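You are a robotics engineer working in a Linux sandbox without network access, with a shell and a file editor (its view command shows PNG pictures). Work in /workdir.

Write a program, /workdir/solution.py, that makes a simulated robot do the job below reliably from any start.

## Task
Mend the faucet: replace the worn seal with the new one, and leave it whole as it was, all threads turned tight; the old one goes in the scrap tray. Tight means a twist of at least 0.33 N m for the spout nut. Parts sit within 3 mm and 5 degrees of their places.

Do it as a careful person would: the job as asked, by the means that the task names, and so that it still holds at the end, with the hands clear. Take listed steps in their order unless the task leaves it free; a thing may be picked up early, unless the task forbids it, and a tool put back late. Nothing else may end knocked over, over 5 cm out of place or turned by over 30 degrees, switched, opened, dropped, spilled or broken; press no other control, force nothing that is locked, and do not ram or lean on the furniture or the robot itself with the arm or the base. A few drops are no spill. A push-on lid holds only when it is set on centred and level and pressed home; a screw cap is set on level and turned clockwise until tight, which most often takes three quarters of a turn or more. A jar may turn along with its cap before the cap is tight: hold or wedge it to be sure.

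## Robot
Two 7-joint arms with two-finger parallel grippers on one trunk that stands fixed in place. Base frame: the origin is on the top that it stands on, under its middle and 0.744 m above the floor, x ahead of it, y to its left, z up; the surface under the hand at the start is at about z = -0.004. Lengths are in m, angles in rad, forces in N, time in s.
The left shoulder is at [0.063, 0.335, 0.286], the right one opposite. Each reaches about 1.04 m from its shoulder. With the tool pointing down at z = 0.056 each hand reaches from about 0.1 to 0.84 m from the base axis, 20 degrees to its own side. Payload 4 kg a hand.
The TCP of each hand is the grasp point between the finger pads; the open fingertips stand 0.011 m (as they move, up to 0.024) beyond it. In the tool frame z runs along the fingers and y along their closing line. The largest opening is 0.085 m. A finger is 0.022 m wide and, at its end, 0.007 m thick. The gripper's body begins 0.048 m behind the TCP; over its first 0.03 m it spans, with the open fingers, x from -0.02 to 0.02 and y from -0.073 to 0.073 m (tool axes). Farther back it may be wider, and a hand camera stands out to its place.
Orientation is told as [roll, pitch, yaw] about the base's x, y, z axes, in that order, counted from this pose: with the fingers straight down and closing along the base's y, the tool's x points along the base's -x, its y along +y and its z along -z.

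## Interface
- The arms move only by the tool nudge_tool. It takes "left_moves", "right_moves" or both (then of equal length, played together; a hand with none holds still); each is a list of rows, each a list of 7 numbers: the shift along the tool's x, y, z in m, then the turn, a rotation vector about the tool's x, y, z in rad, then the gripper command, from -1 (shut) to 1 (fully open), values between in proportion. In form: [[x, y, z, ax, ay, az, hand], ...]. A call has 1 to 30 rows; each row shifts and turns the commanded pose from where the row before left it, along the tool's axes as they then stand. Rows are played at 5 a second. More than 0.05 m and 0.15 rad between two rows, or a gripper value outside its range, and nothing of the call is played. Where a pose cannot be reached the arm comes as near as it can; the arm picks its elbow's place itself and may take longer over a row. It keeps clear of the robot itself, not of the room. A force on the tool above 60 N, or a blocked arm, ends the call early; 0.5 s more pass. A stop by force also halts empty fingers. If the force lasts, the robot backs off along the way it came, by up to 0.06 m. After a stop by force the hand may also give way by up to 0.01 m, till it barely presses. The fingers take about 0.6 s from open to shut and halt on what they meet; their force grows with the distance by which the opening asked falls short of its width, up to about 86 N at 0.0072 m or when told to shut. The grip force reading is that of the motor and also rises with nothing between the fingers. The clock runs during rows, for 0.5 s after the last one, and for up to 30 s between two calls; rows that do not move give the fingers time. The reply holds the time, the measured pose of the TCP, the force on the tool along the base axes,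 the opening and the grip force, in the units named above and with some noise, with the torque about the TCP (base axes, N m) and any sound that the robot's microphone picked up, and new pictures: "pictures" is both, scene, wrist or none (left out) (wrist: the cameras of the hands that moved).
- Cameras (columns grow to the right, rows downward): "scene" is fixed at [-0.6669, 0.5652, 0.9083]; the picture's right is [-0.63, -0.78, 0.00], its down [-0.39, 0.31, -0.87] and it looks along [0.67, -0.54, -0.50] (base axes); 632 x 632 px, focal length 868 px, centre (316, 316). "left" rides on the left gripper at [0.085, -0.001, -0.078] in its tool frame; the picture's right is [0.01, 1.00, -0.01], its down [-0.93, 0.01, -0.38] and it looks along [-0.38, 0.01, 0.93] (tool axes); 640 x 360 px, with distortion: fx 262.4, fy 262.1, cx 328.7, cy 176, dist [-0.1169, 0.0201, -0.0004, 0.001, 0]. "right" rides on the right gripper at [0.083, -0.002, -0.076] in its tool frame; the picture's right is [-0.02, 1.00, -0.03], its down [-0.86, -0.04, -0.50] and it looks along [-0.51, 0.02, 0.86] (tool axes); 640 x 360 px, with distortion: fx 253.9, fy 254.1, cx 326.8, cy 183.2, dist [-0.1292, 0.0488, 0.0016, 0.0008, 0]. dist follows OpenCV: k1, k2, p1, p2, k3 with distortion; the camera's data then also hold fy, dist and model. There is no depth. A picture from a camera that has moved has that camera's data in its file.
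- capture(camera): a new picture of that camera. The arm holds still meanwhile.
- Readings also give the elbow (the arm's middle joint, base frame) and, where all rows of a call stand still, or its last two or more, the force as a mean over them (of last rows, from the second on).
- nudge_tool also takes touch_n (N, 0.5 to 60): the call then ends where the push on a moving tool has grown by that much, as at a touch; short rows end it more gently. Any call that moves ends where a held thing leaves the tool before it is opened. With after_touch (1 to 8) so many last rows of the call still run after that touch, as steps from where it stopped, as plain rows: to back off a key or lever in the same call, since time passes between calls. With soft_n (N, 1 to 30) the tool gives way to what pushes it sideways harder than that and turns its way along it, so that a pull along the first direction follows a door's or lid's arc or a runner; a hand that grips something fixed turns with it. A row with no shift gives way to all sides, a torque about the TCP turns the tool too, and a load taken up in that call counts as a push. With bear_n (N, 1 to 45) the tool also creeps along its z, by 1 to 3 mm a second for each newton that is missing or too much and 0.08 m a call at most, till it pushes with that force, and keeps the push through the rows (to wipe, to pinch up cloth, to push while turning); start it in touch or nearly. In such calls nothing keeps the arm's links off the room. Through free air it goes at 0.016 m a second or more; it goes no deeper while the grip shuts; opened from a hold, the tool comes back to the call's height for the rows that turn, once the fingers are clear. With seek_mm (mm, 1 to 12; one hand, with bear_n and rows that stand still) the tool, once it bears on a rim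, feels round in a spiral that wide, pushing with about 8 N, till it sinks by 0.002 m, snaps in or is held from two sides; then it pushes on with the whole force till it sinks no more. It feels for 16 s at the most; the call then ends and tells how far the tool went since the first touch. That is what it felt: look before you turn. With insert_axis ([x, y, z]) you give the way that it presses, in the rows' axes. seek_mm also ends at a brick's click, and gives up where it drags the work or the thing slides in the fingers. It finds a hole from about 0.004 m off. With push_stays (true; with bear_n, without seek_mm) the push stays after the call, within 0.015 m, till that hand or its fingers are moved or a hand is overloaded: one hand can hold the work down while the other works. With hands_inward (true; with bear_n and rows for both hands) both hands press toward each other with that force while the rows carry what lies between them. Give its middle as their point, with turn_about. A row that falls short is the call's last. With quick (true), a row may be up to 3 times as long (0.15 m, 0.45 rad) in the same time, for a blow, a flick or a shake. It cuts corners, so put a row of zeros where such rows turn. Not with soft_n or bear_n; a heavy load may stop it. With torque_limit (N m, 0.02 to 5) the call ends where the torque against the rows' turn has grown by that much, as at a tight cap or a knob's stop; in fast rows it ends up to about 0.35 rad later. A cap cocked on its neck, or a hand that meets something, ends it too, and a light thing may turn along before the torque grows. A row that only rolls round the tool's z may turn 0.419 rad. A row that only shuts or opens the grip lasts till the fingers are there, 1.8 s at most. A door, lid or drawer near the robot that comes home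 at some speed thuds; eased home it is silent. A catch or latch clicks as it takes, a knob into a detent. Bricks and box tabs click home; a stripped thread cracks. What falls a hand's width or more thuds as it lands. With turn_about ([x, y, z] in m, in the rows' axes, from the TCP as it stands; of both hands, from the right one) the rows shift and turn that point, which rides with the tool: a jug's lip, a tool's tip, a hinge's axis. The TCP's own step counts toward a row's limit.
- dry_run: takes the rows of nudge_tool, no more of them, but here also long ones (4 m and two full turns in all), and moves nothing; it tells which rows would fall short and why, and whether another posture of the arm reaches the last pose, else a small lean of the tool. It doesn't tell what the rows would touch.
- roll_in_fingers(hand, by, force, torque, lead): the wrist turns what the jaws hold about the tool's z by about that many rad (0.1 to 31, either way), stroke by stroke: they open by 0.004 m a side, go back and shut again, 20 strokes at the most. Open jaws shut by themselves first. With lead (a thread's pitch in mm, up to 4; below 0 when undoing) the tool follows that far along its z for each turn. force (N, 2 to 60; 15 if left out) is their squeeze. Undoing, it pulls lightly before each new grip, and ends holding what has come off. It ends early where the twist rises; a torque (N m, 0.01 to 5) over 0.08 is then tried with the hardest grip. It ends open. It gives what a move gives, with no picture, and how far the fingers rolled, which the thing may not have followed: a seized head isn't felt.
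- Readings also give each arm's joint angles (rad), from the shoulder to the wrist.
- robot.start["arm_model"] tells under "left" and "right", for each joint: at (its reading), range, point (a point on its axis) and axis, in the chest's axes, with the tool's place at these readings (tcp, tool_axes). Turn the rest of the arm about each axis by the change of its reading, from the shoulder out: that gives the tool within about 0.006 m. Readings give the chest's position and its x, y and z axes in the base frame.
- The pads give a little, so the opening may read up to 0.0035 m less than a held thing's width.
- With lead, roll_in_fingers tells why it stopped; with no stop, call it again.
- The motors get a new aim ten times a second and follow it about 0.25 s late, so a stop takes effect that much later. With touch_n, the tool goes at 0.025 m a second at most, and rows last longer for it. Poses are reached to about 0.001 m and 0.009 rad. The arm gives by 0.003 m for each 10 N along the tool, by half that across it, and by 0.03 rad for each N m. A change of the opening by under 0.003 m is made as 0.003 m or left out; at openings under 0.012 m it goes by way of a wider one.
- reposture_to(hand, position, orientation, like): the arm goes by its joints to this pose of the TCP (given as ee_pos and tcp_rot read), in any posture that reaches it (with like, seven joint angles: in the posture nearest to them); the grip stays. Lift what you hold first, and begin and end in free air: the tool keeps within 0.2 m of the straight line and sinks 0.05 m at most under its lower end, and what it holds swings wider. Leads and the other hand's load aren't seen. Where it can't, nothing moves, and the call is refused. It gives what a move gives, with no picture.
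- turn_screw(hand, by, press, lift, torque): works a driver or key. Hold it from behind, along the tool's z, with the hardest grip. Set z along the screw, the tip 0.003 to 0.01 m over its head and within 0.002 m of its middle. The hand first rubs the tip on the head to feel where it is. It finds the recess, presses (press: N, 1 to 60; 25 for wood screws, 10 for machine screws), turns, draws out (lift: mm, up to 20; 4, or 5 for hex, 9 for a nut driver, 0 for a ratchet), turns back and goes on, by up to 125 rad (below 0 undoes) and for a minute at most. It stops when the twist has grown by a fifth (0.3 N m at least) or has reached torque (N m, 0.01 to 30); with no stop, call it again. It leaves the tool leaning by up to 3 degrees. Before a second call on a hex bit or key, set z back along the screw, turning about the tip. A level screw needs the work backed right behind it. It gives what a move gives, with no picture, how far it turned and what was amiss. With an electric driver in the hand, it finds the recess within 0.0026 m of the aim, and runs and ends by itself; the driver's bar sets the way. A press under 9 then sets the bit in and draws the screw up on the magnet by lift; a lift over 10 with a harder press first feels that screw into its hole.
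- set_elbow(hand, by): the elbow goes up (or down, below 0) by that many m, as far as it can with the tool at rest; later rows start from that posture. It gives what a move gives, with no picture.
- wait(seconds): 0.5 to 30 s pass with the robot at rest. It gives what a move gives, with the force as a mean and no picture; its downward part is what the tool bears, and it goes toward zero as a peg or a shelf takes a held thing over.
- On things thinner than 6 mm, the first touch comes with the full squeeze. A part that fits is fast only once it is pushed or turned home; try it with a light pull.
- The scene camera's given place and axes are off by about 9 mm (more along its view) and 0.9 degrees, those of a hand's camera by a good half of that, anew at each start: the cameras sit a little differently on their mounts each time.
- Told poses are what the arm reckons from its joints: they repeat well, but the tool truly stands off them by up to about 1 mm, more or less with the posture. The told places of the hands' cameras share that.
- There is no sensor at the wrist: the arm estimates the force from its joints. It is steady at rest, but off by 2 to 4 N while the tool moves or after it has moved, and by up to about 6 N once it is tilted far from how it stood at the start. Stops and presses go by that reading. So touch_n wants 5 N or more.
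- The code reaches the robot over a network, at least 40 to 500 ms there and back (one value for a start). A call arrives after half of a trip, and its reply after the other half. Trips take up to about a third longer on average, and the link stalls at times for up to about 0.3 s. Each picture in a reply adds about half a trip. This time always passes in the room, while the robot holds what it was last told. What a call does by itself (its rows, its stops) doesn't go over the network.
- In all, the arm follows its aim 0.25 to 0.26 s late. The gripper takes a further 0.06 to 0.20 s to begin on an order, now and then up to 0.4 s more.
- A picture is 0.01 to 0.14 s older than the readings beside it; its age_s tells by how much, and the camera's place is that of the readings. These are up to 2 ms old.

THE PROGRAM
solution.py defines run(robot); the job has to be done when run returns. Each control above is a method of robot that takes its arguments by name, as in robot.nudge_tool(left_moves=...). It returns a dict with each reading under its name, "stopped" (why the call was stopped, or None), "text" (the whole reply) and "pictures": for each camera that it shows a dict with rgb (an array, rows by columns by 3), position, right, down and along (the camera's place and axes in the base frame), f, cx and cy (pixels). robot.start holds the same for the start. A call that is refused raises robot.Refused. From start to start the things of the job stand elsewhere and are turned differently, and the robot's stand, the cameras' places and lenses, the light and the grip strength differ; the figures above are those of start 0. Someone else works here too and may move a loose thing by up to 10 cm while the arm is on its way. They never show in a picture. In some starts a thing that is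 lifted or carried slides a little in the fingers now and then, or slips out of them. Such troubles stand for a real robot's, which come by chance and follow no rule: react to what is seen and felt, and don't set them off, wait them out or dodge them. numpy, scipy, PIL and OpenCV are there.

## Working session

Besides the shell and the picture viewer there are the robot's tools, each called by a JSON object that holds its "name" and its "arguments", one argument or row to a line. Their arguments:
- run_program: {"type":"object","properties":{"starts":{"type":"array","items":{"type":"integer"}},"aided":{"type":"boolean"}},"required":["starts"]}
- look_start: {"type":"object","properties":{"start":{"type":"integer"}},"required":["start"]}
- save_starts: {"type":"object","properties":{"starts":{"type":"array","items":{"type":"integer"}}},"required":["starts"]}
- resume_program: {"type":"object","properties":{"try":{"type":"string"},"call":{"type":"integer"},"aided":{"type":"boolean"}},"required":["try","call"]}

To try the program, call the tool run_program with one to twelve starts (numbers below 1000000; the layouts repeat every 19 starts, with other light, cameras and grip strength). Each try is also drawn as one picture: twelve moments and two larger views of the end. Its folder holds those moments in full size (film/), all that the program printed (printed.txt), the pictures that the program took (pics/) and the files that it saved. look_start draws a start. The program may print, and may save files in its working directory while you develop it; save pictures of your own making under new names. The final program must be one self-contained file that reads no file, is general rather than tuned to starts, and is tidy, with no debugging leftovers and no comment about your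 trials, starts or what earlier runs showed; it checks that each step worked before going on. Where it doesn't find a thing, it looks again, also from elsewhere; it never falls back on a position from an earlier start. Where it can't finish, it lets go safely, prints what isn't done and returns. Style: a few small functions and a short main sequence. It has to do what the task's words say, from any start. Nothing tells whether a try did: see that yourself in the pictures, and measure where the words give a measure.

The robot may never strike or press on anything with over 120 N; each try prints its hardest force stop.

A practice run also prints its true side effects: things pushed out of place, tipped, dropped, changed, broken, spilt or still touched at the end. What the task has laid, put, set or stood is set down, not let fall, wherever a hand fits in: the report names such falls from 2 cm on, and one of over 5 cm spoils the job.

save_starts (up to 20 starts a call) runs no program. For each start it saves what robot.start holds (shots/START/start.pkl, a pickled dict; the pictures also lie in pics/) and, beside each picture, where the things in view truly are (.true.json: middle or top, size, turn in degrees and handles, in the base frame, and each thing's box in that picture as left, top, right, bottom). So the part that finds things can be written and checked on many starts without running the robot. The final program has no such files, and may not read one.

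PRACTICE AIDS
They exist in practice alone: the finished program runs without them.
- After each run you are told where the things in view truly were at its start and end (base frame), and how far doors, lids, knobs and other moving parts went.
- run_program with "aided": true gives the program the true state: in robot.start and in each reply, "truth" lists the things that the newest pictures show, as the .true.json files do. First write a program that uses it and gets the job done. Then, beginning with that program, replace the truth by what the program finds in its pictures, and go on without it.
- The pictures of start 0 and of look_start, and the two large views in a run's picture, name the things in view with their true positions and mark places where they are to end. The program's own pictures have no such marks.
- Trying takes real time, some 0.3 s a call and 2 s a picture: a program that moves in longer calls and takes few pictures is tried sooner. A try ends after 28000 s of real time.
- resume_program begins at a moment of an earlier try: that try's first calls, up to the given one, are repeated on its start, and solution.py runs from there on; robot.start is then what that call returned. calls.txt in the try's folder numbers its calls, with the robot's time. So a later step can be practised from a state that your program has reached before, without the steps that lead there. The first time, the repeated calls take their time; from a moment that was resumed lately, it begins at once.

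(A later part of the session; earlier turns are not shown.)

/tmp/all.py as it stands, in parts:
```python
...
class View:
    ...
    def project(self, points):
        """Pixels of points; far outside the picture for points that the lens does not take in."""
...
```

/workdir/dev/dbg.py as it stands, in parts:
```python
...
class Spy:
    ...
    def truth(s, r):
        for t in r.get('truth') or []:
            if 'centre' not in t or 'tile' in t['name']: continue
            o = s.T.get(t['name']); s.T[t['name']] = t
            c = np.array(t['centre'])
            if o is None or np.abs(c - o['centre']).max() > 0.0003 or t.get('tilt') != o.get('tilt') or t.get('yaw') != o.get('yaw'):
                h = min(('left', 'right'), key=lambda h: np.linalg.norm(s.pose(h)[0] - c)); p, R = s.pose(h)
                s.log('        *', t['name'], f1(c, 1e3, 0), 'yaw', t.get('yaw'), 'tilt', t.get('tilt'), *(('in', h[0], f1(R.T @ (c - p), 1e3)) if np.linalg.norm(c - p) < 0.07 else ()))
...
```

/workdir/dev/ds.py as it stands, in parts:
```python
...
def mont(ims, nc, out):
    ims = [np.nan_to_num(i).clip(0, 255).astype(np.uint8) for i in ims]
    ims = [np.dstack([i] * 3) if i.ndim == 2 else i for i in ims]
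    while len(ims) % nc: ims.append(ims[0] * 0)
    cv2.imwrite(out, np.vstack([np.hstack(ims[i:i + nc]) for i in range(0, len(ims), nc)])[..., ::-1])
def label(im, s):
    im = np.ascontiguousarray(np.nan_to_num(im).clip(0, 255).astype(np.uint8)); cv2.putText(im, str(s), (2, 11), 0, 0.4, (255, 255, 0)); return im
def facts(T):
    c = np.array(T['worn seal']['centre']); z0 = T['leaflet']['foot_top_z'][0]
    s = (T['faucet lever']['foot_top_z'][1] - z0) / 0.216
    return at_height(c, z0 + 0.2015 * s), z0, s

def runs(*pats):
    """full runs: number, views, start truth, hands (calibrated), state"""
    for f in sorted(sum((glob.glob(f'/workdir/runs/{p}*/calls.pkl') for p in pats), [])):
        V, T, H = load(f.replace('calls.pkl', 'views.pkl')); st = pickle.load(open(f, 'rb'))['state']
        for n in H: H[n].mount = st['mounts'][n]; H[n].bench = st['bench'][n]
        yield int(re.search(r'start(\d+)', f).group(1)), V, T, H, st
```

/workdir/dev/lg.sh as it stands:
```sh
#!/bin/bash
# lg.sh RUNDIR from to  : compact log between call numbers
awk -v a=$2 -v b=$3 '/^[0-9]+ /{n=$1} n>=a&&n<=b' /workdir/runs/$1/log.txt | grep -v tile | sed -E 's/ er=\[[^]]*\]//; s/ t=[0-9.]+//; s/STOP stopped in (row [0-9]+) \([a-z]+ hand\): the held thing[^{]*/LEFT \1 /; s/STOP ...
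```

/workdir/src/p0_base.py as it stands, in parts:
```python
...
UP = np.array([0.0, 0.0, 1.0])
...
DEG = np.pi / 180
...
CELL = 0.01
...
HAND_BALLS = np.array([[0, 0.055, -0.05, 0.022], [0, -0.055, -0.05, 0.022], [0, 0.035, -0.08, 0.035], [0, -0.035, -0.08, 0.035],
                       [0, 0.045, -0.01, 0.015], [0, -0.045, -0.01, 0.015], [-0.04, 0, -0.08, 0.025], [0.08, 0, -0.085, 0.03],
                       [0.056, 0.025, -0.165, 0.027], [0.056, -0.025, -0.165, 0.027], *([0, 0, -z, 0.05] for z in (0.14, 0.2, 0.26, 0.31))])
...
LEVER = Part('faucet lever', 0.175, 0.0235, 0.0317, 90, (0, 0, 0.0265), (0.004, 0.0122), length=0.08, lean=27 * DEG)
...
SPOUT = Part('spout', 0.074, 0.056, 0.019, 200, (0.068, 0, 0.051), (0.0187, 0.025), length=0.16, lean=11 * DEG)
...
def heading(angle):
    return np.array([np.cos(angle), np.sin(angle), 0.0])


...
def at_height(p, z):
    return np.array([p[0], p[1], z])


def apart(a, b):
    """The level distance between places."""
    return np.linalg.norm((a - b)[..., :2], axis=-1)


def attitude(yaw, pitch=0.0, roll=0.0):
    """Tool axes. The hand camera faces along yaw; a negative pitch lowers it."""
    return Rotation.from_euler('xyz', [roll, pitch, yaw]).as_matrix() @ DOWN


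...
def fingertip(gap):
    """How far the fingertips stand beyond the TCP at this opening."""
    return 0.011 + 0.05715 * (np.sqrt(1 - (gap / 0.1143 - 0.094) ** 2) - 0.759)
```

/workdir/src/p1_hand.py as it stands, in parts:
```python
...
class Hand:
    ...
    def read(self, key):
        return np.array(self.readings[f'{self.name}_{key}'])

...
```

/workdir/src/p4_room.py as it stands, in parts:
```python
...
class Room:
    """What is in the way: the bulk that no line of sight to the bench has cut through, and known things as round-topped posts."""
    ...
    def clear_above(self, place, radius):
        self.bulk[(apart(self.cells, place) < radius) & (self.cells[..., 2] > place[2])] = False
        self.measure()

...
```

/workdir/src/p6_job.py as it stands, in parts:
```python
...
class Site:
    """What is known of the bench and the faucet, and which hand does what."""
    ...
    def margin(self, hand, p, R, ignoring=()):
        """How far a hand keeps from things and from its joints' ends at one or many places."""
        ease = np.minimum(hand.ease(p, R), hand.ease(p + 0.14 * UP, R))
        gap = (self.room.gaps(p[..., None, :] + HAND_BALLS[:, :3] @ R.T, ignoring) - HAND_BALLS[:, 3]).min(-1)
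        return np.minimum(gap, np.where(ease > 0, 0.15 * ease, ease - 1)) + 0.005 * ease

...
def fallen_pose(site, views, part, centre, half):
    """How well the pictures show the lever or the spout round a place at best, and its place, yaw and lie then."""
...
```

View /workdir/runs/037_start151/film.png

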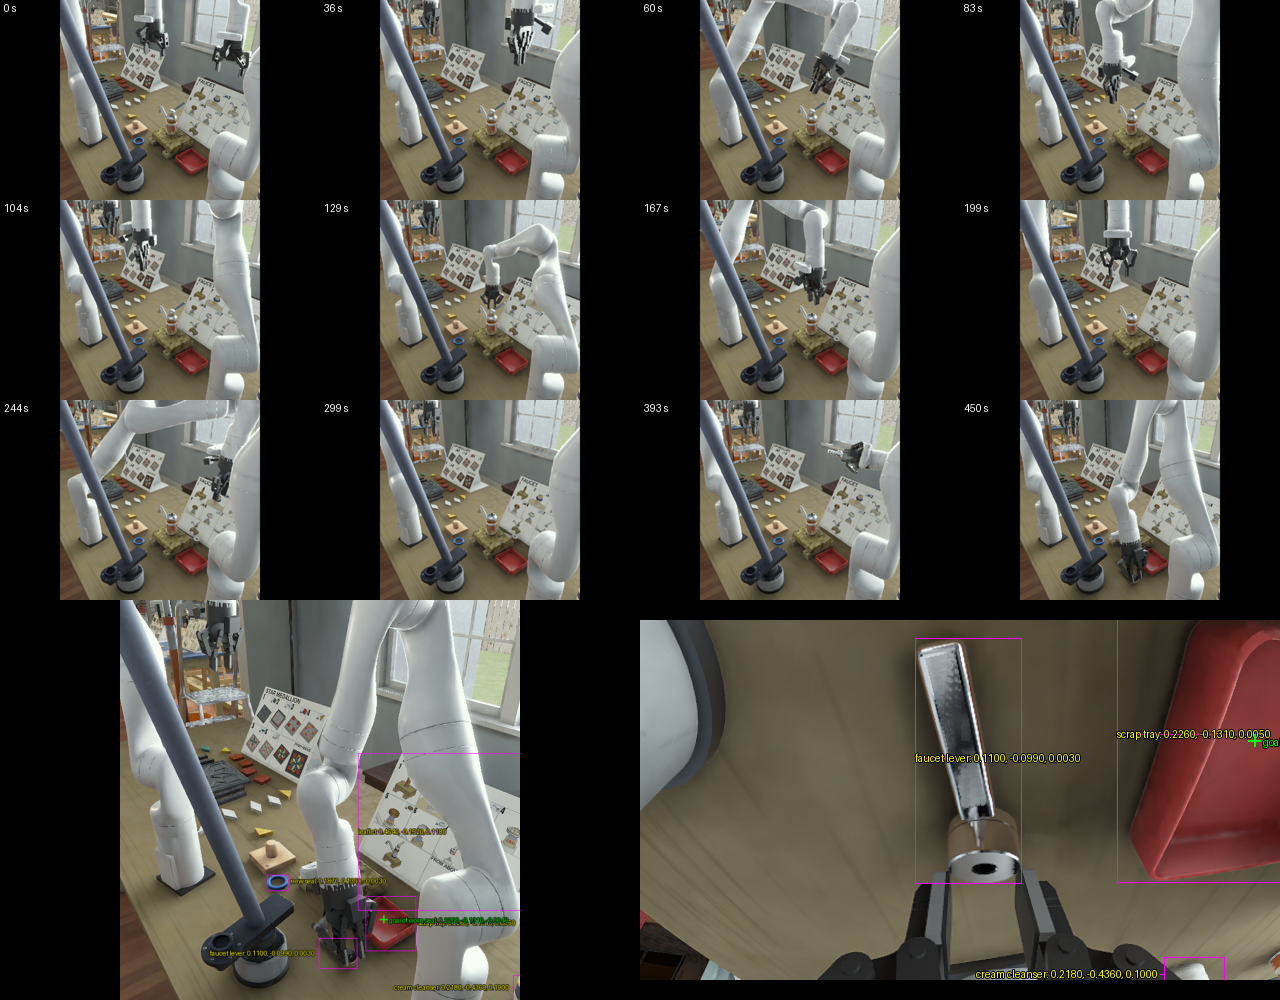

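```bash
cd /workdir && dev/lg.sh 037_start151 92 164 200 | grep -v "look_round" | sed -E 's/ q=\[[^]]*\]//; s/ Tz=[-0-9.]+//; s/faucet //g; s/stand_up\///; s/:lever//'
```

```text
 fallen 0.44 [355 -80 -8] 84 180 err [-1 -0 0] 169
99 jaws l p=[309.6 -102.9 370.0] a=[75 0 0] e=[-0.2 0.1 -0.0] F=[1 2 -1] g=52.4/51.7 ff=0.2
 roomiest [354 -87 19] [-96 35 0] margin -0.007 ease 0.16
100 hover/descend/travel/follow_route l p=[318.4 -176.8 305.2] a=[-96 8 -0] e=[-0.1 -0.2 -0.1] F=[1 0 1] g=52.4/51.7 ff=0
101 hover/descend/travel/follow_route l p=[353.6 -87.3 78.6] a=[-96 35 0] e=[-0.2 -0.2 -0.5] F=[-1 0 0] g=52.4/51.7 ff=0.1
102 straddle/jaws l p=[353.6 -87.3 78.6] a=[-96 35 0] e=[-0.1 -0.1 -0.4] F=[-1 0 0] g=49.2/49.8 ff=0
103 straddle/line l p=[353.6 -86.6 49.9] a=[-96 35 0] e=[-0.3 0.5 0.8] F=[-1 0 0] g=49.2/49.8 ff=0.1 * leaflet [453 -150 118] yaw -103 tilt 0
104 straddle/sink l p=[354.5 -87.1 36.1] a=[-96 35 -0] e=[0.7 -0.1 17.0] F=[1 1 2] g=49.2/49.8 ff=1 TOUCH * leaflet [462 -152 118] yaw -103 tilt 0
105 straddle/sink l p=[354.6 -86.9 36.2] a=[-96 35 -0] e=[0.8 0.1 17.2] F=[-0 1 2] g=49.6/49.8 ff=0.1 TOUCH * leaflet [463 -152 118] yaw -103 tilt 0
106 straddle/sink l p=[354.7 -87 36.2] a=[-96 35 -0] e=[0.9 -0 17.1] F=[-0 2 1] g=49.2/49.8 ff=0.8 TOUCH
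107 grip/jaws l p=[353.7 -87.8 37.6] a=[-96 35 0] e=[-0.1 -0.8 1.4] F=[0 0 2] g=8.8/8.8 ff=0.1 * lever [365 -38 16] yaw 176 tilt 149 in l [29.2 6 46.7]
 ASTRAY lever the lever is not in the fingers
108 recover/recover/let_go/jaws l p=[354 -87.3 36.6] a=[-96 35 0] e=[0.2 -0.3 0.4] F=[-0 -1 -1] g=48.0/47.8 ff=0.1 * lever [370 -30 3] yaw 177 tilt 169 in l [28.9 9.9 61.1] * lea
109 recover/recover/let_go/line l p=[354.1 -86.7 46.0] a=[-96 35 0] e=[0.3 0.3 -0.2] F=[1 1 -0] g=48.0/47.8 ff=0
 fallen 0.63 [365 -69 -8] 84 180 err [-1 -6 0] 169
 searched lever [365 -69 -8] true [370 -30 3]
119 make_way/park/travel/follow_route l p=[359.8 479.8 451.1] a=[-90 10 -0] e=[-0.2 -0.2 1.1] F=[1 0 -1] g=48.0/47.8 ff=0
 fallen 0.39 [366 -70 -8] 84 180 err [-0 -7 0] 169
129 jaws r p=[445.1 -74.8 369.9] a=[169 -0 0] e=[-0.1 0.4 -0.1] F=[0 1 -0] g=52.0/51.7 ff=0.1
 roomiest [367 -67 18] [-96 -18 0] margin -0.018 ease 0.71
130 hover/descend/travel/follow_route r p=[373.6 15.6 333.4] a=[-96 -2 -0] e=[-1.7 -0.6 -0.2] F=[-1 0 1] g=52.0/51.7 ff=0.2
131 hover/descend/travel/follow_route r p=[367 -67 77.8] a=[-96 -18 0] e=[0.4 0 -0.7] F=[1 2 -0] g=52.0/51.7 ff=0
132 straddle/jaws r p=[367 -66.9 77.8] a=[-96 -18 0] e=[0.3 0.1 -0.5] F=[1 2 -0] g=48.8/49.8 ff=0
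133 straddle/line r p=[366.9 -67.4 48.2] a=[-96 -18 0] e=[0.3 -0.4 -0.3] F=[-1 1 0] g=48.8/49.8 ff=0
134 straddle/sink r p=[367.4 -67.1 38.9] a=[-96 -18 0] e=[0.7 -0 20.5] F=[0 -1 1] g=48.8/49.8 ff=0.4 TOUCH
135 straddle/sink r p=[367.6 -67.1 38.9] a=[-96 -18 0] e=[0.9 0 20.4] F=[1 -1 1] g=48.8/49.8 ff=0.2 TOUCH
136 straddle/sink r p=[367.4 -67.1 38.9] a=[-96 -18 0] e=[0.7 0 20.4] F=[-0 -1 1] g=48.8/49.8 ff=0.1 TOUCH
137 grip/jaws r p=[366.5 -67.8 39.0] a=[-96 -18 0] e=[-0.2 -0.7 0.1] F=[0 -0 1] g=29.6/10.1 ff=48.6 * lever [369 -30 3] yaw 176 tilt 169 in r [47.2 -1.4 22.4]
138 line r p=[366.7 -67.3 78.9] a=[-96 -18 0] e=[-0 -0.2 0.0] F=[-1 0 -2] g=29.6/10.1 ff=48.7 * lever [370 -30 43] yaw 176 tilt 169 in r [46.7 -0.5 22.6]
139 hand_over/park/travel/follow_route r p=[360.8 -426.2 449.7] a=[90 0 0] e=[0.8 -0.1 -0.3] F=[-1 0 -1] g=29.6/10.1 ff=49.1 * lever [362 -
140 hand_over/park/travel/follow_route r p=[361.4 -480.4 450.2] a=[90 10 0] e=[1.4 -0.4 0.2] F=[-0 2 -1] g=29.6/10.1 ff=49.1 * lever [36
141 hand_over/swing r p=[477.5 -26.6 381.1] a=[-20 24 82] e=[117.1 453.5 -69.0] F=[-3 -2 2] g=29.2/10.1 ff=49.2 * lever [442 10 395] yaw 177 tilt 86 in r [47.6 -2.4 22.9
142 hand_over/jaws l p=[359.8 479.5 451.1] a=[-90 10 -0] e=[-0.1 -0.5 0.8] F=[1 1 -1] g=50.8/50 ff=0 * lever [442 10 394] yaw 177 tilt 86 in r [47.2 -3.2 23.1]
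143 hand_over/swing l p=[409 101.3 413.2] a=[-168 -25 85] e=[49.1 -378.7 -37.1] F=[-1 0 -3] g=50.8/50 ff=0.1
144 hand_over/line l p=[426 2.5 405.2] a=[-168 -25 85] e=[-0.1 -0.3 0.1] F=[-2 -0 -3] g=50.8/50 ff=0.1
145 hand_over/grip/jaws l p=[425.9 2.6 404.4] a=[-168 -24 85] e=[-0.2 -0.1 -0.7] F=[-2 -1 -3] g=18.0/0 ff=44.1 * lever [443 11 398] yaw 175 tilt 85 in l [19.5 1.3 -4.7]
146 hand_over/jaws l p=[425.9 2.6 404.5] a=[-168 -25 85] e=[-0.2 -0.1 -0.6] F=[-1 1 -3] g=38.4/38 ff=0.1 * lever [442 11 394] yaw 177 tilt 86 in l [20.3 -2.6 -4.6]
147 hand_over/line l p=[408.4 101 413.1] a=[-168 -25 85] e=[-0.4 0.1 -0.1] F=[-1 -1 -2] g=38.4/38 ff=0.1
148 hand_over/swing l p=[360.1 480 450.1] a=[-90 10 0] e=[-48.6 379.1 36.9] F=[-0 -0 -1] g=38.4/38 ff=0.1
149 hand_over/swing r p=[359.6 -480.1 449.4] a=[90 10 0] e=[-117.9 -453.5 68.3] F=[0 1 -2] g=29.2/10.1 ff=48.7 * lever [362 -531 434] yaw 4 tilt 143 in r [47.5 -2.3 23.9]
 roomiest [479 237 18] [80 -18 0] margin 0.036 ease 0.41
150 lay_aside/descend/travel/follow_route r p=[472.8 211.1 122.8] a=[80 -14 -0] e=[1.4 -0.2 -1.0] F=[-2 0 -1] g=28.8/10.1 ff=48.5 * lev
151 lay_aside/descend/travel/follow_route r p=[481.2 235.7 51.7] a=[80 -18 -0] e=[1.7 -1.3 -1.8] F=[-1 -0 0] g=28.8/10.1 ff=49 * lever [48
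152 lay_aside/sink r p=[481.3 236 39.0] a=[80 -18 -0] e=[1.3 -0.6 27.5] F=[-1 -0 1] g=28.8/10.1 ff=48.2 TOUCH * lever [480 196 3] yaw 0 tilt 169 in r [48.7 -5.8 22.1]
153 lay_aside/sink r p=[481.1 236.3 39.0] a=[80 -18 -0] e=[1.1 -0.3 27.5] F=[-1 -0 1] g=28.8/10.1 ff=49 TOUCH * lever [479 197 3] yaw 0 tilt 169 in r [48.2 -4.9 22.3]
154 lay_aside/sink r p=[480.9 236.7 39.0] a=[80 -18 -0] e=[0.9 0.1 27.5] F=[-1 -1 0] g=28.8/10.1 ff=48.5 TOUCH
 roomiest [607 169 18] [20 -18 -0] margin 0.032 ease 0.27
155 lay_aside/descend/travel/follow_route r p=[461.2 104.2 370.2] a=[-118 -0 0] e=[1.7 0 0.2] F=[-0 1 -0] g=28.8/10.1 ff=49.1 * lever [47
156 lay_aside/descend/travel/follow_route r p=[608.3 168.9 53.2] a=[20 -18 0] e=[1.1 -0 -0.3] F=[1 -1 -1] g=28.8/10.1 ff=48.7 * lever [573 
157 lay_aside/sink r p=[608 169.4 39.1] a=[20 -18 0] e=[0.4 0.5 27.7] F=[-0 0 1] g=28.8/10.1 ff=48.6 TOUCH * lever [573 151 3] yaw -60 tilt 169 in r [48.4 -5.3 22.3]
158 lay_aside/sink r p=[608.5 169 39.1] a=[20 -18 0] e=[0.9 0.1 27.6] F=[0 0 2] g=28.8/10.1 ff=48.4 TOUCH
159 lay_aside/sink r p=[608.3 168.8 39.1] a=[20 -18 0] e=[0.7 -0.2 27.6] F=[0 0 1] g=28.8/10.1 ff=48.7 TOUCH * lever [573 150 3] yaw -60 tilt 169 in r [48.9 -5.7 22.0]
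 roomiest [101 -137 18] [-110 -18 0] margin 0.013 ease 0.08
160 lay_aside/descend/travel/follow_route r p=[126.2 -68.3 299.7] a=[-110 -4 -0] e=[-0.2 -0.8 0.0] F=[-1 1 -2] g=28.8/10.1 ff=49.2 * lever
161 lay_aside/descend/travel/follow_route r p=[101.5 -138.2 53.6] a=[-110 -18 0] e=[0.4 -1.1 0.2] F=[-0 1 -0] g=28.8/10.1 ff=48.5 * lever
162 lay_aside/sink r p=[101.6 -137.3 38.9] a=[-110 -18 0] e=[0.4 0.1 27.4] F=[-1 0 1] g=28.8/10.1 ff=48.7 TOUCH * lever [110 -99 3] yaw 170 tilt 169 in r [48 -5.3 22.2]
163 lay_aside/sink r p=[101.5 -137.3 38.9] a=[-110 -18 0] e=[0.3 0.1 27.4] F=[-1 0 1] g=28.8/10.1 ff=48.6 TOUCH
164 lay_aside/sink r p=[101.5 -137.2 38.9] a=[-110 -18 0] e=[0.3 0.2 27.4] F=[-1 1 1] g=28.8/10.1 ff=48.6 TOUCH
state {'foot': array([ 0.275, 0.01 , -0.008]), 'scale': np.float64(0.9394135070036049), 'yaws': {'lever': np.float64(6.030112565640408), 'spout': np.float64(1.0559241974565694)}, 'mounts': {'ri
```

```bash
cd /workdir; cat > dev/lh.sh <<'E'
#!/bin/bash
/workdir/dev/lg.sh $1 $2 $3 400 | grep -v "look_round" | sed -E 's/ q=\[[^]]*\]//; s/ Tz=[-0-9.]+//; s/faucet //g; s/stand_up\///; s/:(lever|spout)//; s/\/follow_route//; s/ e=\[[^]]*\]//' | cut -c1-${4:-190}
E
chmod +x dev/lh.sh; dev/lh.sh 037_start137 96 104; dev/lh.sh 037_start137 128 161; grep -h "hand_over/grip" runs/037*/log.txt | grep -o "g=.*"; grep -B3 EXC runs/037_start135/log.txt | cut -c1-250
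```

```text
96 make_way/park/travel r p=[361.1 -480.5 450.6] a=[90 10 0] F=[-1 2 2] g=47.4/47.6 ff=0
97 jaws l p=[360.3 479.7 450.2] a=[-90 10 0] F=[-1 -1 -1] g=51.8/51.7 ff=0
 roomiest [399 -194 18] [56 18 -0] margin 0.011 ease 0.69
98 hover/descend/travel l p=[450.9 -112.1 367.7] a=[56 -0 0] F=[-0 -1 -0] g=51.8/51.7 ff=0.1
99 hover/descend/travel l p=[400.3 -192.4 76.4] a=[56 18 0] F=[1 -2 -0] g=51.8/51.7 ff=0.1
100 straddle/jaws l p=[400.3 -192.4 76.3] a=[56 18 0] F=[0 -2 -0] g=48.6/49.6 ff=0.2
101 straddle/line l p=[399.4 -193.7 47.0] a=[56 18 0] F=[0 0 -1] g=48.6/49.6 ff=0
102 straddle/sink l p=[399.9 -192.9 17.2] a=[56 18 0] F=[0 0 -0] g=48.6/49.6 ff=0.2
103 grip/jaws l p=[400 -193 18.3] a=[56 18 0] F=[0 -1 3] g=29.1/10.9 ff=57.3 * lever [417 -166 3] yaw 146 tilt 169 in l [-35 1 4.8]
104 line l p=[399.6 -193.3 57.2] a=[56 18 0] F=[-0 -0 -2] g=10.9/10.9 ff=0 LEFT row 3 * lever [423 -173 4] yaw 41 tilt 90 in l [-44.8 -8.2 41.5]
 ASTRAY lever stopped in row 3 (left hand): the held thing left the tool; the commanded pose is now the measured one


128 hover/descend/travel r p=[408 -199.5 77.5] a=[44 -0 -0] F=[0 -2 2] g=44.5/44.5 ff=0.1
129 straddle/jaws r p=[408.1 -199.6 77.8] a=[44 -0 -0] F=[0 -2 2] g=44.5/42.9 ff=0.1
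130 straddle/line r p=[408.4 -200.2 48.0] a=[44 -0 -0] F=[0 -0 3] g=44.5/42.9 ff=0.1
131 straddle/sink r p=[409.1 -199.7 17.3] a=[44 0 -0] F=[-1 0 2] g=44.5/42.9 ff=0
132 grip/jaws r p=[409 -199.7 18.4] a=[44 -0 -0] F=[0 0 2] g=22.4/6.6 ff=57 * lever [425 -174 4] yaw 43 tilt 90 in r [-29.3 7.3 14.4]
133 line r p=[408.6 -199.9 58.6] a=[44 -0 -0] F=[-1 -1 0] g=22.4/6.6 ff=57.4 * lever [424 -174 44] yaw 44 tilt 90 in r [-29.1 7.9 14.6]
134 hand_over/park/travel r p=[360.3 -480.5 450.5] a=[90 10 0] F=[-0 -1 3] g=22.4/6.6 ff=57.9 * lever [352 -454 431] yaw 89 tilt 90 in r [-29.6 8.2 14.5]
135 hand_over/swing r p=[482.6 -19.8 396.8] a=[30 -25 45] F=[-4 -4 3] g=22.4/6.6 ff=58 * lever [500 9 405] yaw -77 tilt 50 in r [-30.2 7.8 15.1]
136 hand_over/jaws l p=[361.2 479.7 450.8] a=[-90 10 -0] F=[0 -2 -1] g=50.9/50 ff=0.1 * lever [501 9 405] yaw -77 tilt 50 in r [-30.9 7.6 15.3]
137 hand_over/swing l p=[444.8 76 492.4] a=[34 -21 -47] F=[2 1 -1] g=50.9/50 ff=0
138 hand_over/line l p=[507.4 30.5 427.6] a=[34 -21 -47] F=[1 3 -2] g=50.9/50 ff=0
139 hand_over/grip/jaws l p=[507.6 31 427.5] a=[34 -21 -47] F=[1 3 -3] g=14.7/0 ff=57.7
140 hand_over/jaws r p=[482.9 -20.2 396.8] a=[30 -25 45] F=[-4 -4 4] g=42.2/42.4 ff=0 * lever [501 9 405] yaw -76 tilt 50 in l [24.7 0.8 20.4]
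141 hand_over/line r p=[491.9 -96.2 460.9] a=[30 -25 45] F=[-3 -1 4] g=42.2/42.4 ff=0
142 hand_over/swing r p=[359.7 -479.9 450.3] a=[90 10 -0] F=[-1 -0 2] g=42.2/42.4 ff=0.1
143 hand_over/swing l p=[360.2 480.2 450.0] a=[-90 10 -0] F=[1 -0 -2] g=14.4/0 ff=57.5 * lever [360 508 434] yaw 180 tilt 10 in l [24.6 -0.3 20.6]
 roomiest [430 95 13] [90 20 0] margin 0.040 ease 0.25
144 lay_aside/descend/travel l p=[431.7 154.2 226.3] a=[90 9 -0] F=[1 -0 -1] g=14.4/0 ff=57.9 * lever [432 127 208] yaw 0 tilt 4 in l [24.1 -0.1 22.3]
145 lay_aside/descend/travel l p=[433 95.5 48.0] a=[90 20 -1] F=[0 -0 -1] g=14.7/0 ff=57.6 * lever [433 66 33] yaw 0 tilt 13 in l [22.6 0.2 24.1]
146 lay_aside/sink l p=[433.5 95 21.0] a=[90 20 -1] F=[1 -0 0] g=14.7/0 ff=57.7 TOUCH * lever [433 65 7] yaw 0 tilt 14 in l [23.3 0.6 23.5]
147 lay_aside/let_go/jaws l p=[433.6 95 21.0] a=[90 20 -0] F=[1 -0 -1] g=25.3/25.1 ff=0.1 * lever [433 70 2] yaw 0 tilt 27 in l [17 0.8 26.4]
148 lay_aside/let_go/line l p=[433.2 95.3 81.2] a=[90 20 -0] F=[0 -1 0] g=25.3/25.1 ff=0
149 make_way/park/travel l p=[364.8 418.6 446.8] a=[-98 -0 0] F=[-1 0 0] g=25.3/25.1 ff=0
150 make_way/park/travel l p=[359.1 479.2 449.5] a=[-90 10 -0] F=[-1 -1 -2] g=25.3/25.1 ff=0
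151 pick_up/jaws r p=[359.6 -480 450.2] a=[90 10 -0] F=[-0 -0 1] g=85.1/85 ff=0
 roomiest [430 42 22] [90 27 -0] margin 0.034 ease 0.22
152 pick_up/hover/descend/travel r p=[424.5 66.7 154.5] a=[90 20 0] F=[-0 -1 1] g=85.1/85 ff=0
153 pick_up/hover/descend/travel r p=[429.7 42.2 81.9] a=[90 27 0] F=[0 -1 -1] g=85.1/85 ff=0
154 pick_up/look pic 40
 sighted True lever [434.1 34.5 -8.5] 90.5 err [0.8 0.9]
155 pick_up/travel r p=[434.2 47.1 62.3] a=[90 27 0] F=[1 0 2] g=85.1/85 ff=0.1
156 pick_up/straddle/jaws r p=[434.2 47 62.5] a=[90 27 0] F=[1 0 2] g=49.3/49.6 ff=0.2
157 pick_up/straddle/line r p=[433.8 46.3 51.8] a=[90 27 0] F=[-1 0 -0] g=49.3/49.6 ff=0
158 pick_up/straddle/sink r p=[434.1 46.4 22.4] a=[90 27 0] F=[-0 -1 2] g=49.3/49.6 ff=0.1
159 pick_up/grip/jaws r p=[434.1 46.5 22.3] a=[90 27 0] F=[-0 -1 2] g=29.4/13.3 ff=57.5 * lever [434 70 2] yaw 1 tilt 26 in r [-30.2 -0 7.4]
160 pick_up/line r p=[434.1 46.5 62.5] a=[90 27 0] F=[-0 0 -2] g=29.4/13.3 ff=57.5 * lever [433 70 42] yaw 1 tilt 26 in r [-30.2 1 7.6]
161 f/fit_lever/press_on/put_on/lower_onto/over_faucet/travel r p=[422.1 87.1 190.7] a=[91 16 0] F=[-2 -1 1] g=13.1/13.3 ff=0 LEFT row 4 {'heard': 'thud'} * lever [438 103 3] yaw -156 tilt 1
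 ASTRAY lever stopped in row 4 (right hand): the held thing left the tool; the commanded pose is now the measured one

g=14.7/0.0 ff=57.7   
g=14.7/0.0 ff=57.7   
g=15.1/0.0 ff=50.0   
g=18.0/0.0 ff=44.1   
        * faucet lever [376 360 413] yaw -16.0 tilt 169 in l [-40.9 0.2 29.1]
108 t=299.1 stand_up/hand_over/park/travel/follow_route:lever l p=[360.2 480.1 449.8] a=[-90 10 0] e=[0.2 0.1 -0.2] er=[4 -0 -1] F=[0 -2 -1] Tz=0.07 g=31.3/21.1 ff=84.2 q=[-0.3 0.0 0.0 1.4 0.2 1.7 -1.2]  
        * faucet lever [361 445 414] yaw 0.0 tilt 179 in l [-40.9 0.8 29.0]
109 stand_up/hand_over/swing:lever EXC Refused('it found no way there; nothing moved')
```

```bash
cd /workdir && cat > dev/t17.py <<'E'
# t17.py RUN name tagprefix n... : crops round the true place in the first 4 views with that tag
exec(open('/workdir/dev/ds.py').read())
ims=[]; name=sys.argv[2]
D={n:(V,st) for n,V,T,H,st in runs(sys.argv[1])}
for a in sys.argv[3:]:
    n,tag=a.split(':'); V,st=D[int(n)]
    W=[v for v in V if v.tag.startswith(tag)][:4]
    c=np.array(W[-1].truth[name]['centre']); print(c)
    for v in W:
        px=v.project(c); r=90 if name=='spout' else 60
        ims.append(label(cv2.resize(cv2.getRectSubPix(v.rgb.astype(np.uint8),(2*r,2*r),tuple(map(float,px.clip(0,[639,359])))),(240,240),interpolation=cv2.INTER_CUBIC),n))
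mont(ims,4,'v/a.png')
E
python3 dev/t17.py 037 'faucet lever' 136:stand_up 145:search
```

```text
[0.45  0.215 0.003]
[0.55  0.296 0.003]
```

View /workdir/v/a.png

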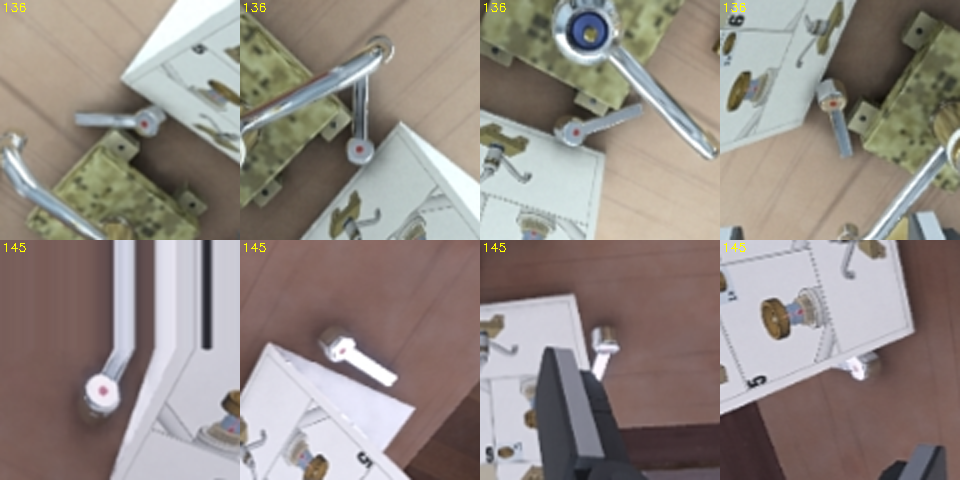

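```bash
cd /workdir && cat > dev/t22.py <<'E'
# true clearance of the hold that the planner picks for a fallen lever
exec(open('/workdir/dev/ds.py').read())
import copy, os
HAND_BALLS[4]=[0,0.036,-0.005,0.013]; HAND_BALLS[5]=[0,-0.036,-0.005,0.013]
def true_balls(g):
    t=fingertip(g); B=[]
    for sy in 1,-1:
        for sx in 1,-1:
            for y,z in (g/2+0.003,t-0.015),(g/2+0.008,t-0.035),(g/2+0.017,t-0.043),(g/2+0.0257,t-0.051),(0.061,-0.075): B.append([sx*0.008,sy*y,z,0.006])
    return np.vstack([B,HAND_BALLS[6:]*[1,1,1,0.9],[[0,0,-0.095,0.0375]]])
cases=[]
for pat,tag in ('036','look_round'),('037','search'):
  for n,V,T,Hs,st in runs(pat):
    part=LEVER; W=[v for v in V if v.tag.startswith(tag)][:4]
    if len(W)<4: continue
    t=W[-1].truth[part.name]; c=np.array(t['centre'])
    if not -0.02<c[2]<0.03: continue
    site=Site.__new__(Site); site.hands=[Hs['right'],Hs['left']]; site.foot=foot=st['foot']; site.scale=s=st['scale']; site.facing=st['yaws']['faucet lever']; site.tried=[]; site.places={}
    site.room=room=Room(V[:V.index(W[-1])+1], site.in_slab); spout=heading(st['yaws']['spout'])
    for out in 0, 0.04 * heading(site.facing), 0.06 * spout, 0.12 * spout: room.clear_above(foot + out + 0.045 * UP, 0.075)
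    room.posts['column'] = [foot + 0.17 * UP], 0.035
    room.posts[SPOUT.name] = [foot + out * spout + 0.12 * UP for out in (0.06, 0.11, 0.15)], 0.035
    score,place,yaw,lie=fallen_pose(site,W,part,at_height(c,foot[2]),0.06)
    L=T['leaflet']; lc=np.array(L['centre']); sz=np.array(L['size']); ly=L['yaw']*DEG
    ax=heading(ly); ay=heading(ly+np.pi/2); ay*=np.sign(ay@(lc-foot)); h=np.ptp(L['foot_top_z']); w,d=sz[0],sz[1]
    card=np.array([lc+a*w*ax+b*(d*ay+h*UP) for a in np.linspace(-.5,.5,60) for b in np.linspace(-.5,.5,50)])
    def clearance(p,R,g):
        B=true_balls(g); P=p+B[:,:3]@R.T
        q=np.abs((P-foot)@attitude(site.facing))-s*np.array([0.065,0.079,0.055])
        slab=np.linalg.norm(q.clip(0),axis=1)+q.max(1).clip(max=0)
        col=np.hypot(apart(P,foot),(P[:,2]-0.16).clip(0))-0.026
        return (np.minimum(slab,col)-B[:,3]).min(), (cdist(P,card).min(1)-B[:,3]).min()
    bulk=room.bulk.copy(); out=[]
    for rad,rolls in (0,(0,-20,20)),(0.045,(0,-20,20)),(0.045,(0,-12,12,-22,22)),(0.07,(0,-12,12,-22,22)),(0.1,(0,)):
        room.bulk=bulk.copy(); room.clear_above(place-2*CELL*UP,rad); C=[]
        for roll in rolls:
          for pitch in 0,-18,18,-35,35:
            for turn in 0,np.pi:
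              R=attitude(yaw+turn,pitch*DEG,roll*DEG); p=place+0.0175*UP-R[:,2]*(0.0265+0.0175*R[2,2])
              for hd in site.hands: C.append((min(0.015,site.margin(hd,p,R)),p,R,roll,pitch))
        m,p,R,roll,pitch=max(C,key=lambda c:c[0]); a,b=clearance(p,R,lie[3]+0.016)
        out.append(f"{m*1e3:3.0f} r{roll:3d} s{a*1e3:3.0f} l{b*1e3:3.0f}")
    print(pat,n,' | '.join(out),flush=True)
print(sz,h)
E
python3 dev/t22.py
```

```text
036 133   3 r 20 s 17 l 52 |   3 r 20 s 17 l 52 |   1 r 22 s 20 l 52 |   1 r 22 s 20 l 52 |  -2 r  0 s 31 l 25
036 134  -6 r-20 s 12 l 19 |  -6 r-20 s 12 l 19 |  -5 r-22 s 11 l 20 |   1 r  0 s 35 l  8 |  15 r  0 s 28 l 10
036 135  -6 r-20 s -3 l  7 |   3 r-20 s  4 l  7 |   2 r-22 s  3 l  8 |   7 r-12 s -0 l  4 |  11 r  0 s  4 l  0
036 136 -26 r 20 s-13 l -1 | -17 r-20 s -4 l -0 | -16 r-12 s  5 l -2 |  -3 r  0 s 26 l -3 |  15 r  0 s 26 l -3
036 137 -14 r  0 s -3 l 40 | -13 r  0 s -3 l 40 |  -7 r-12 s  3 l 26 |  -6 r  0 s  4 l 40 |   1 r  0 s 13 l 36
036 142  -7 r-20 s 24 l  7 |  -7 r-20 s 24 l  7 |  -8 r-22 s 26 l  6 |   1 r  0 s 33 l  6 |  12 r  0 s 21 l  9
036 145  12 r  0 s 31 l 16 |  14 r  0 s 31 l 16 |  14 r  0 s 31 l 16 |  15 r  0 s 31 l 12 |  15 r  0 s 31 l 10
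036 147  15 r  0 s 64 l 84 |  15 r  0 s 64 l 84 |  15 r  0 s 64 l 84 |  15 r  0 s 64 l 84 |  15 r  0 s 64 l 84
036 151 -32 r-20 s-11 l -5 | -17 r-20 s-11 l -3 | -19 r-12 s -8 l -1 |  -2 r  0 s -0 l -3 |  -1 r  0 s -0 l -3
037 135 -21 r-20 s-14 l  1 | -11 r-20 s-14 l  2 | -14 r-12 s-11 l -2 |  -1 r  0 s -3 l -2 |   5 r  0 s -3 l -2
037 136 -28 r 20 s -2 l -0 | -28 r-20 s-21 l 10 | -26 r 22 s -2 l -1 | -26 r 22 s -2 l -1 | -22 r  0 s -8 l  4
037 137  -7 r 20 s 12 l 19 |  -7 r 20 s 12 l 19 |  -0 r-12 s 15 l 19 |   2 r-12 s 15 l 19 |  15 r  0 s 21 l 15
037 142 -11 r 20 s -1 l  5 | -10 r  0 s 23 l -0 |  -9 r 22 s -2 l  5 |  -1 r  0 s 23 l -0 |  15 r  0 s 24 l  3
037 145 -27 r 20 s188 l 29 |  -3 r 20 s159 l  3 |  -0 r 22 s158 l  2 |  15 r 22 s158 l  2 |  15 r  0 s163 l-15
037 151 -24 r-20 s -7 l -1 | -21 r-20 s -7 l -1 | -20 r-12 s -6 l -3 | -15 r-12 s  0 l -3 |  -6 r  0 s  6 l -3
[0.4   0.184 0.253] 0.253
```

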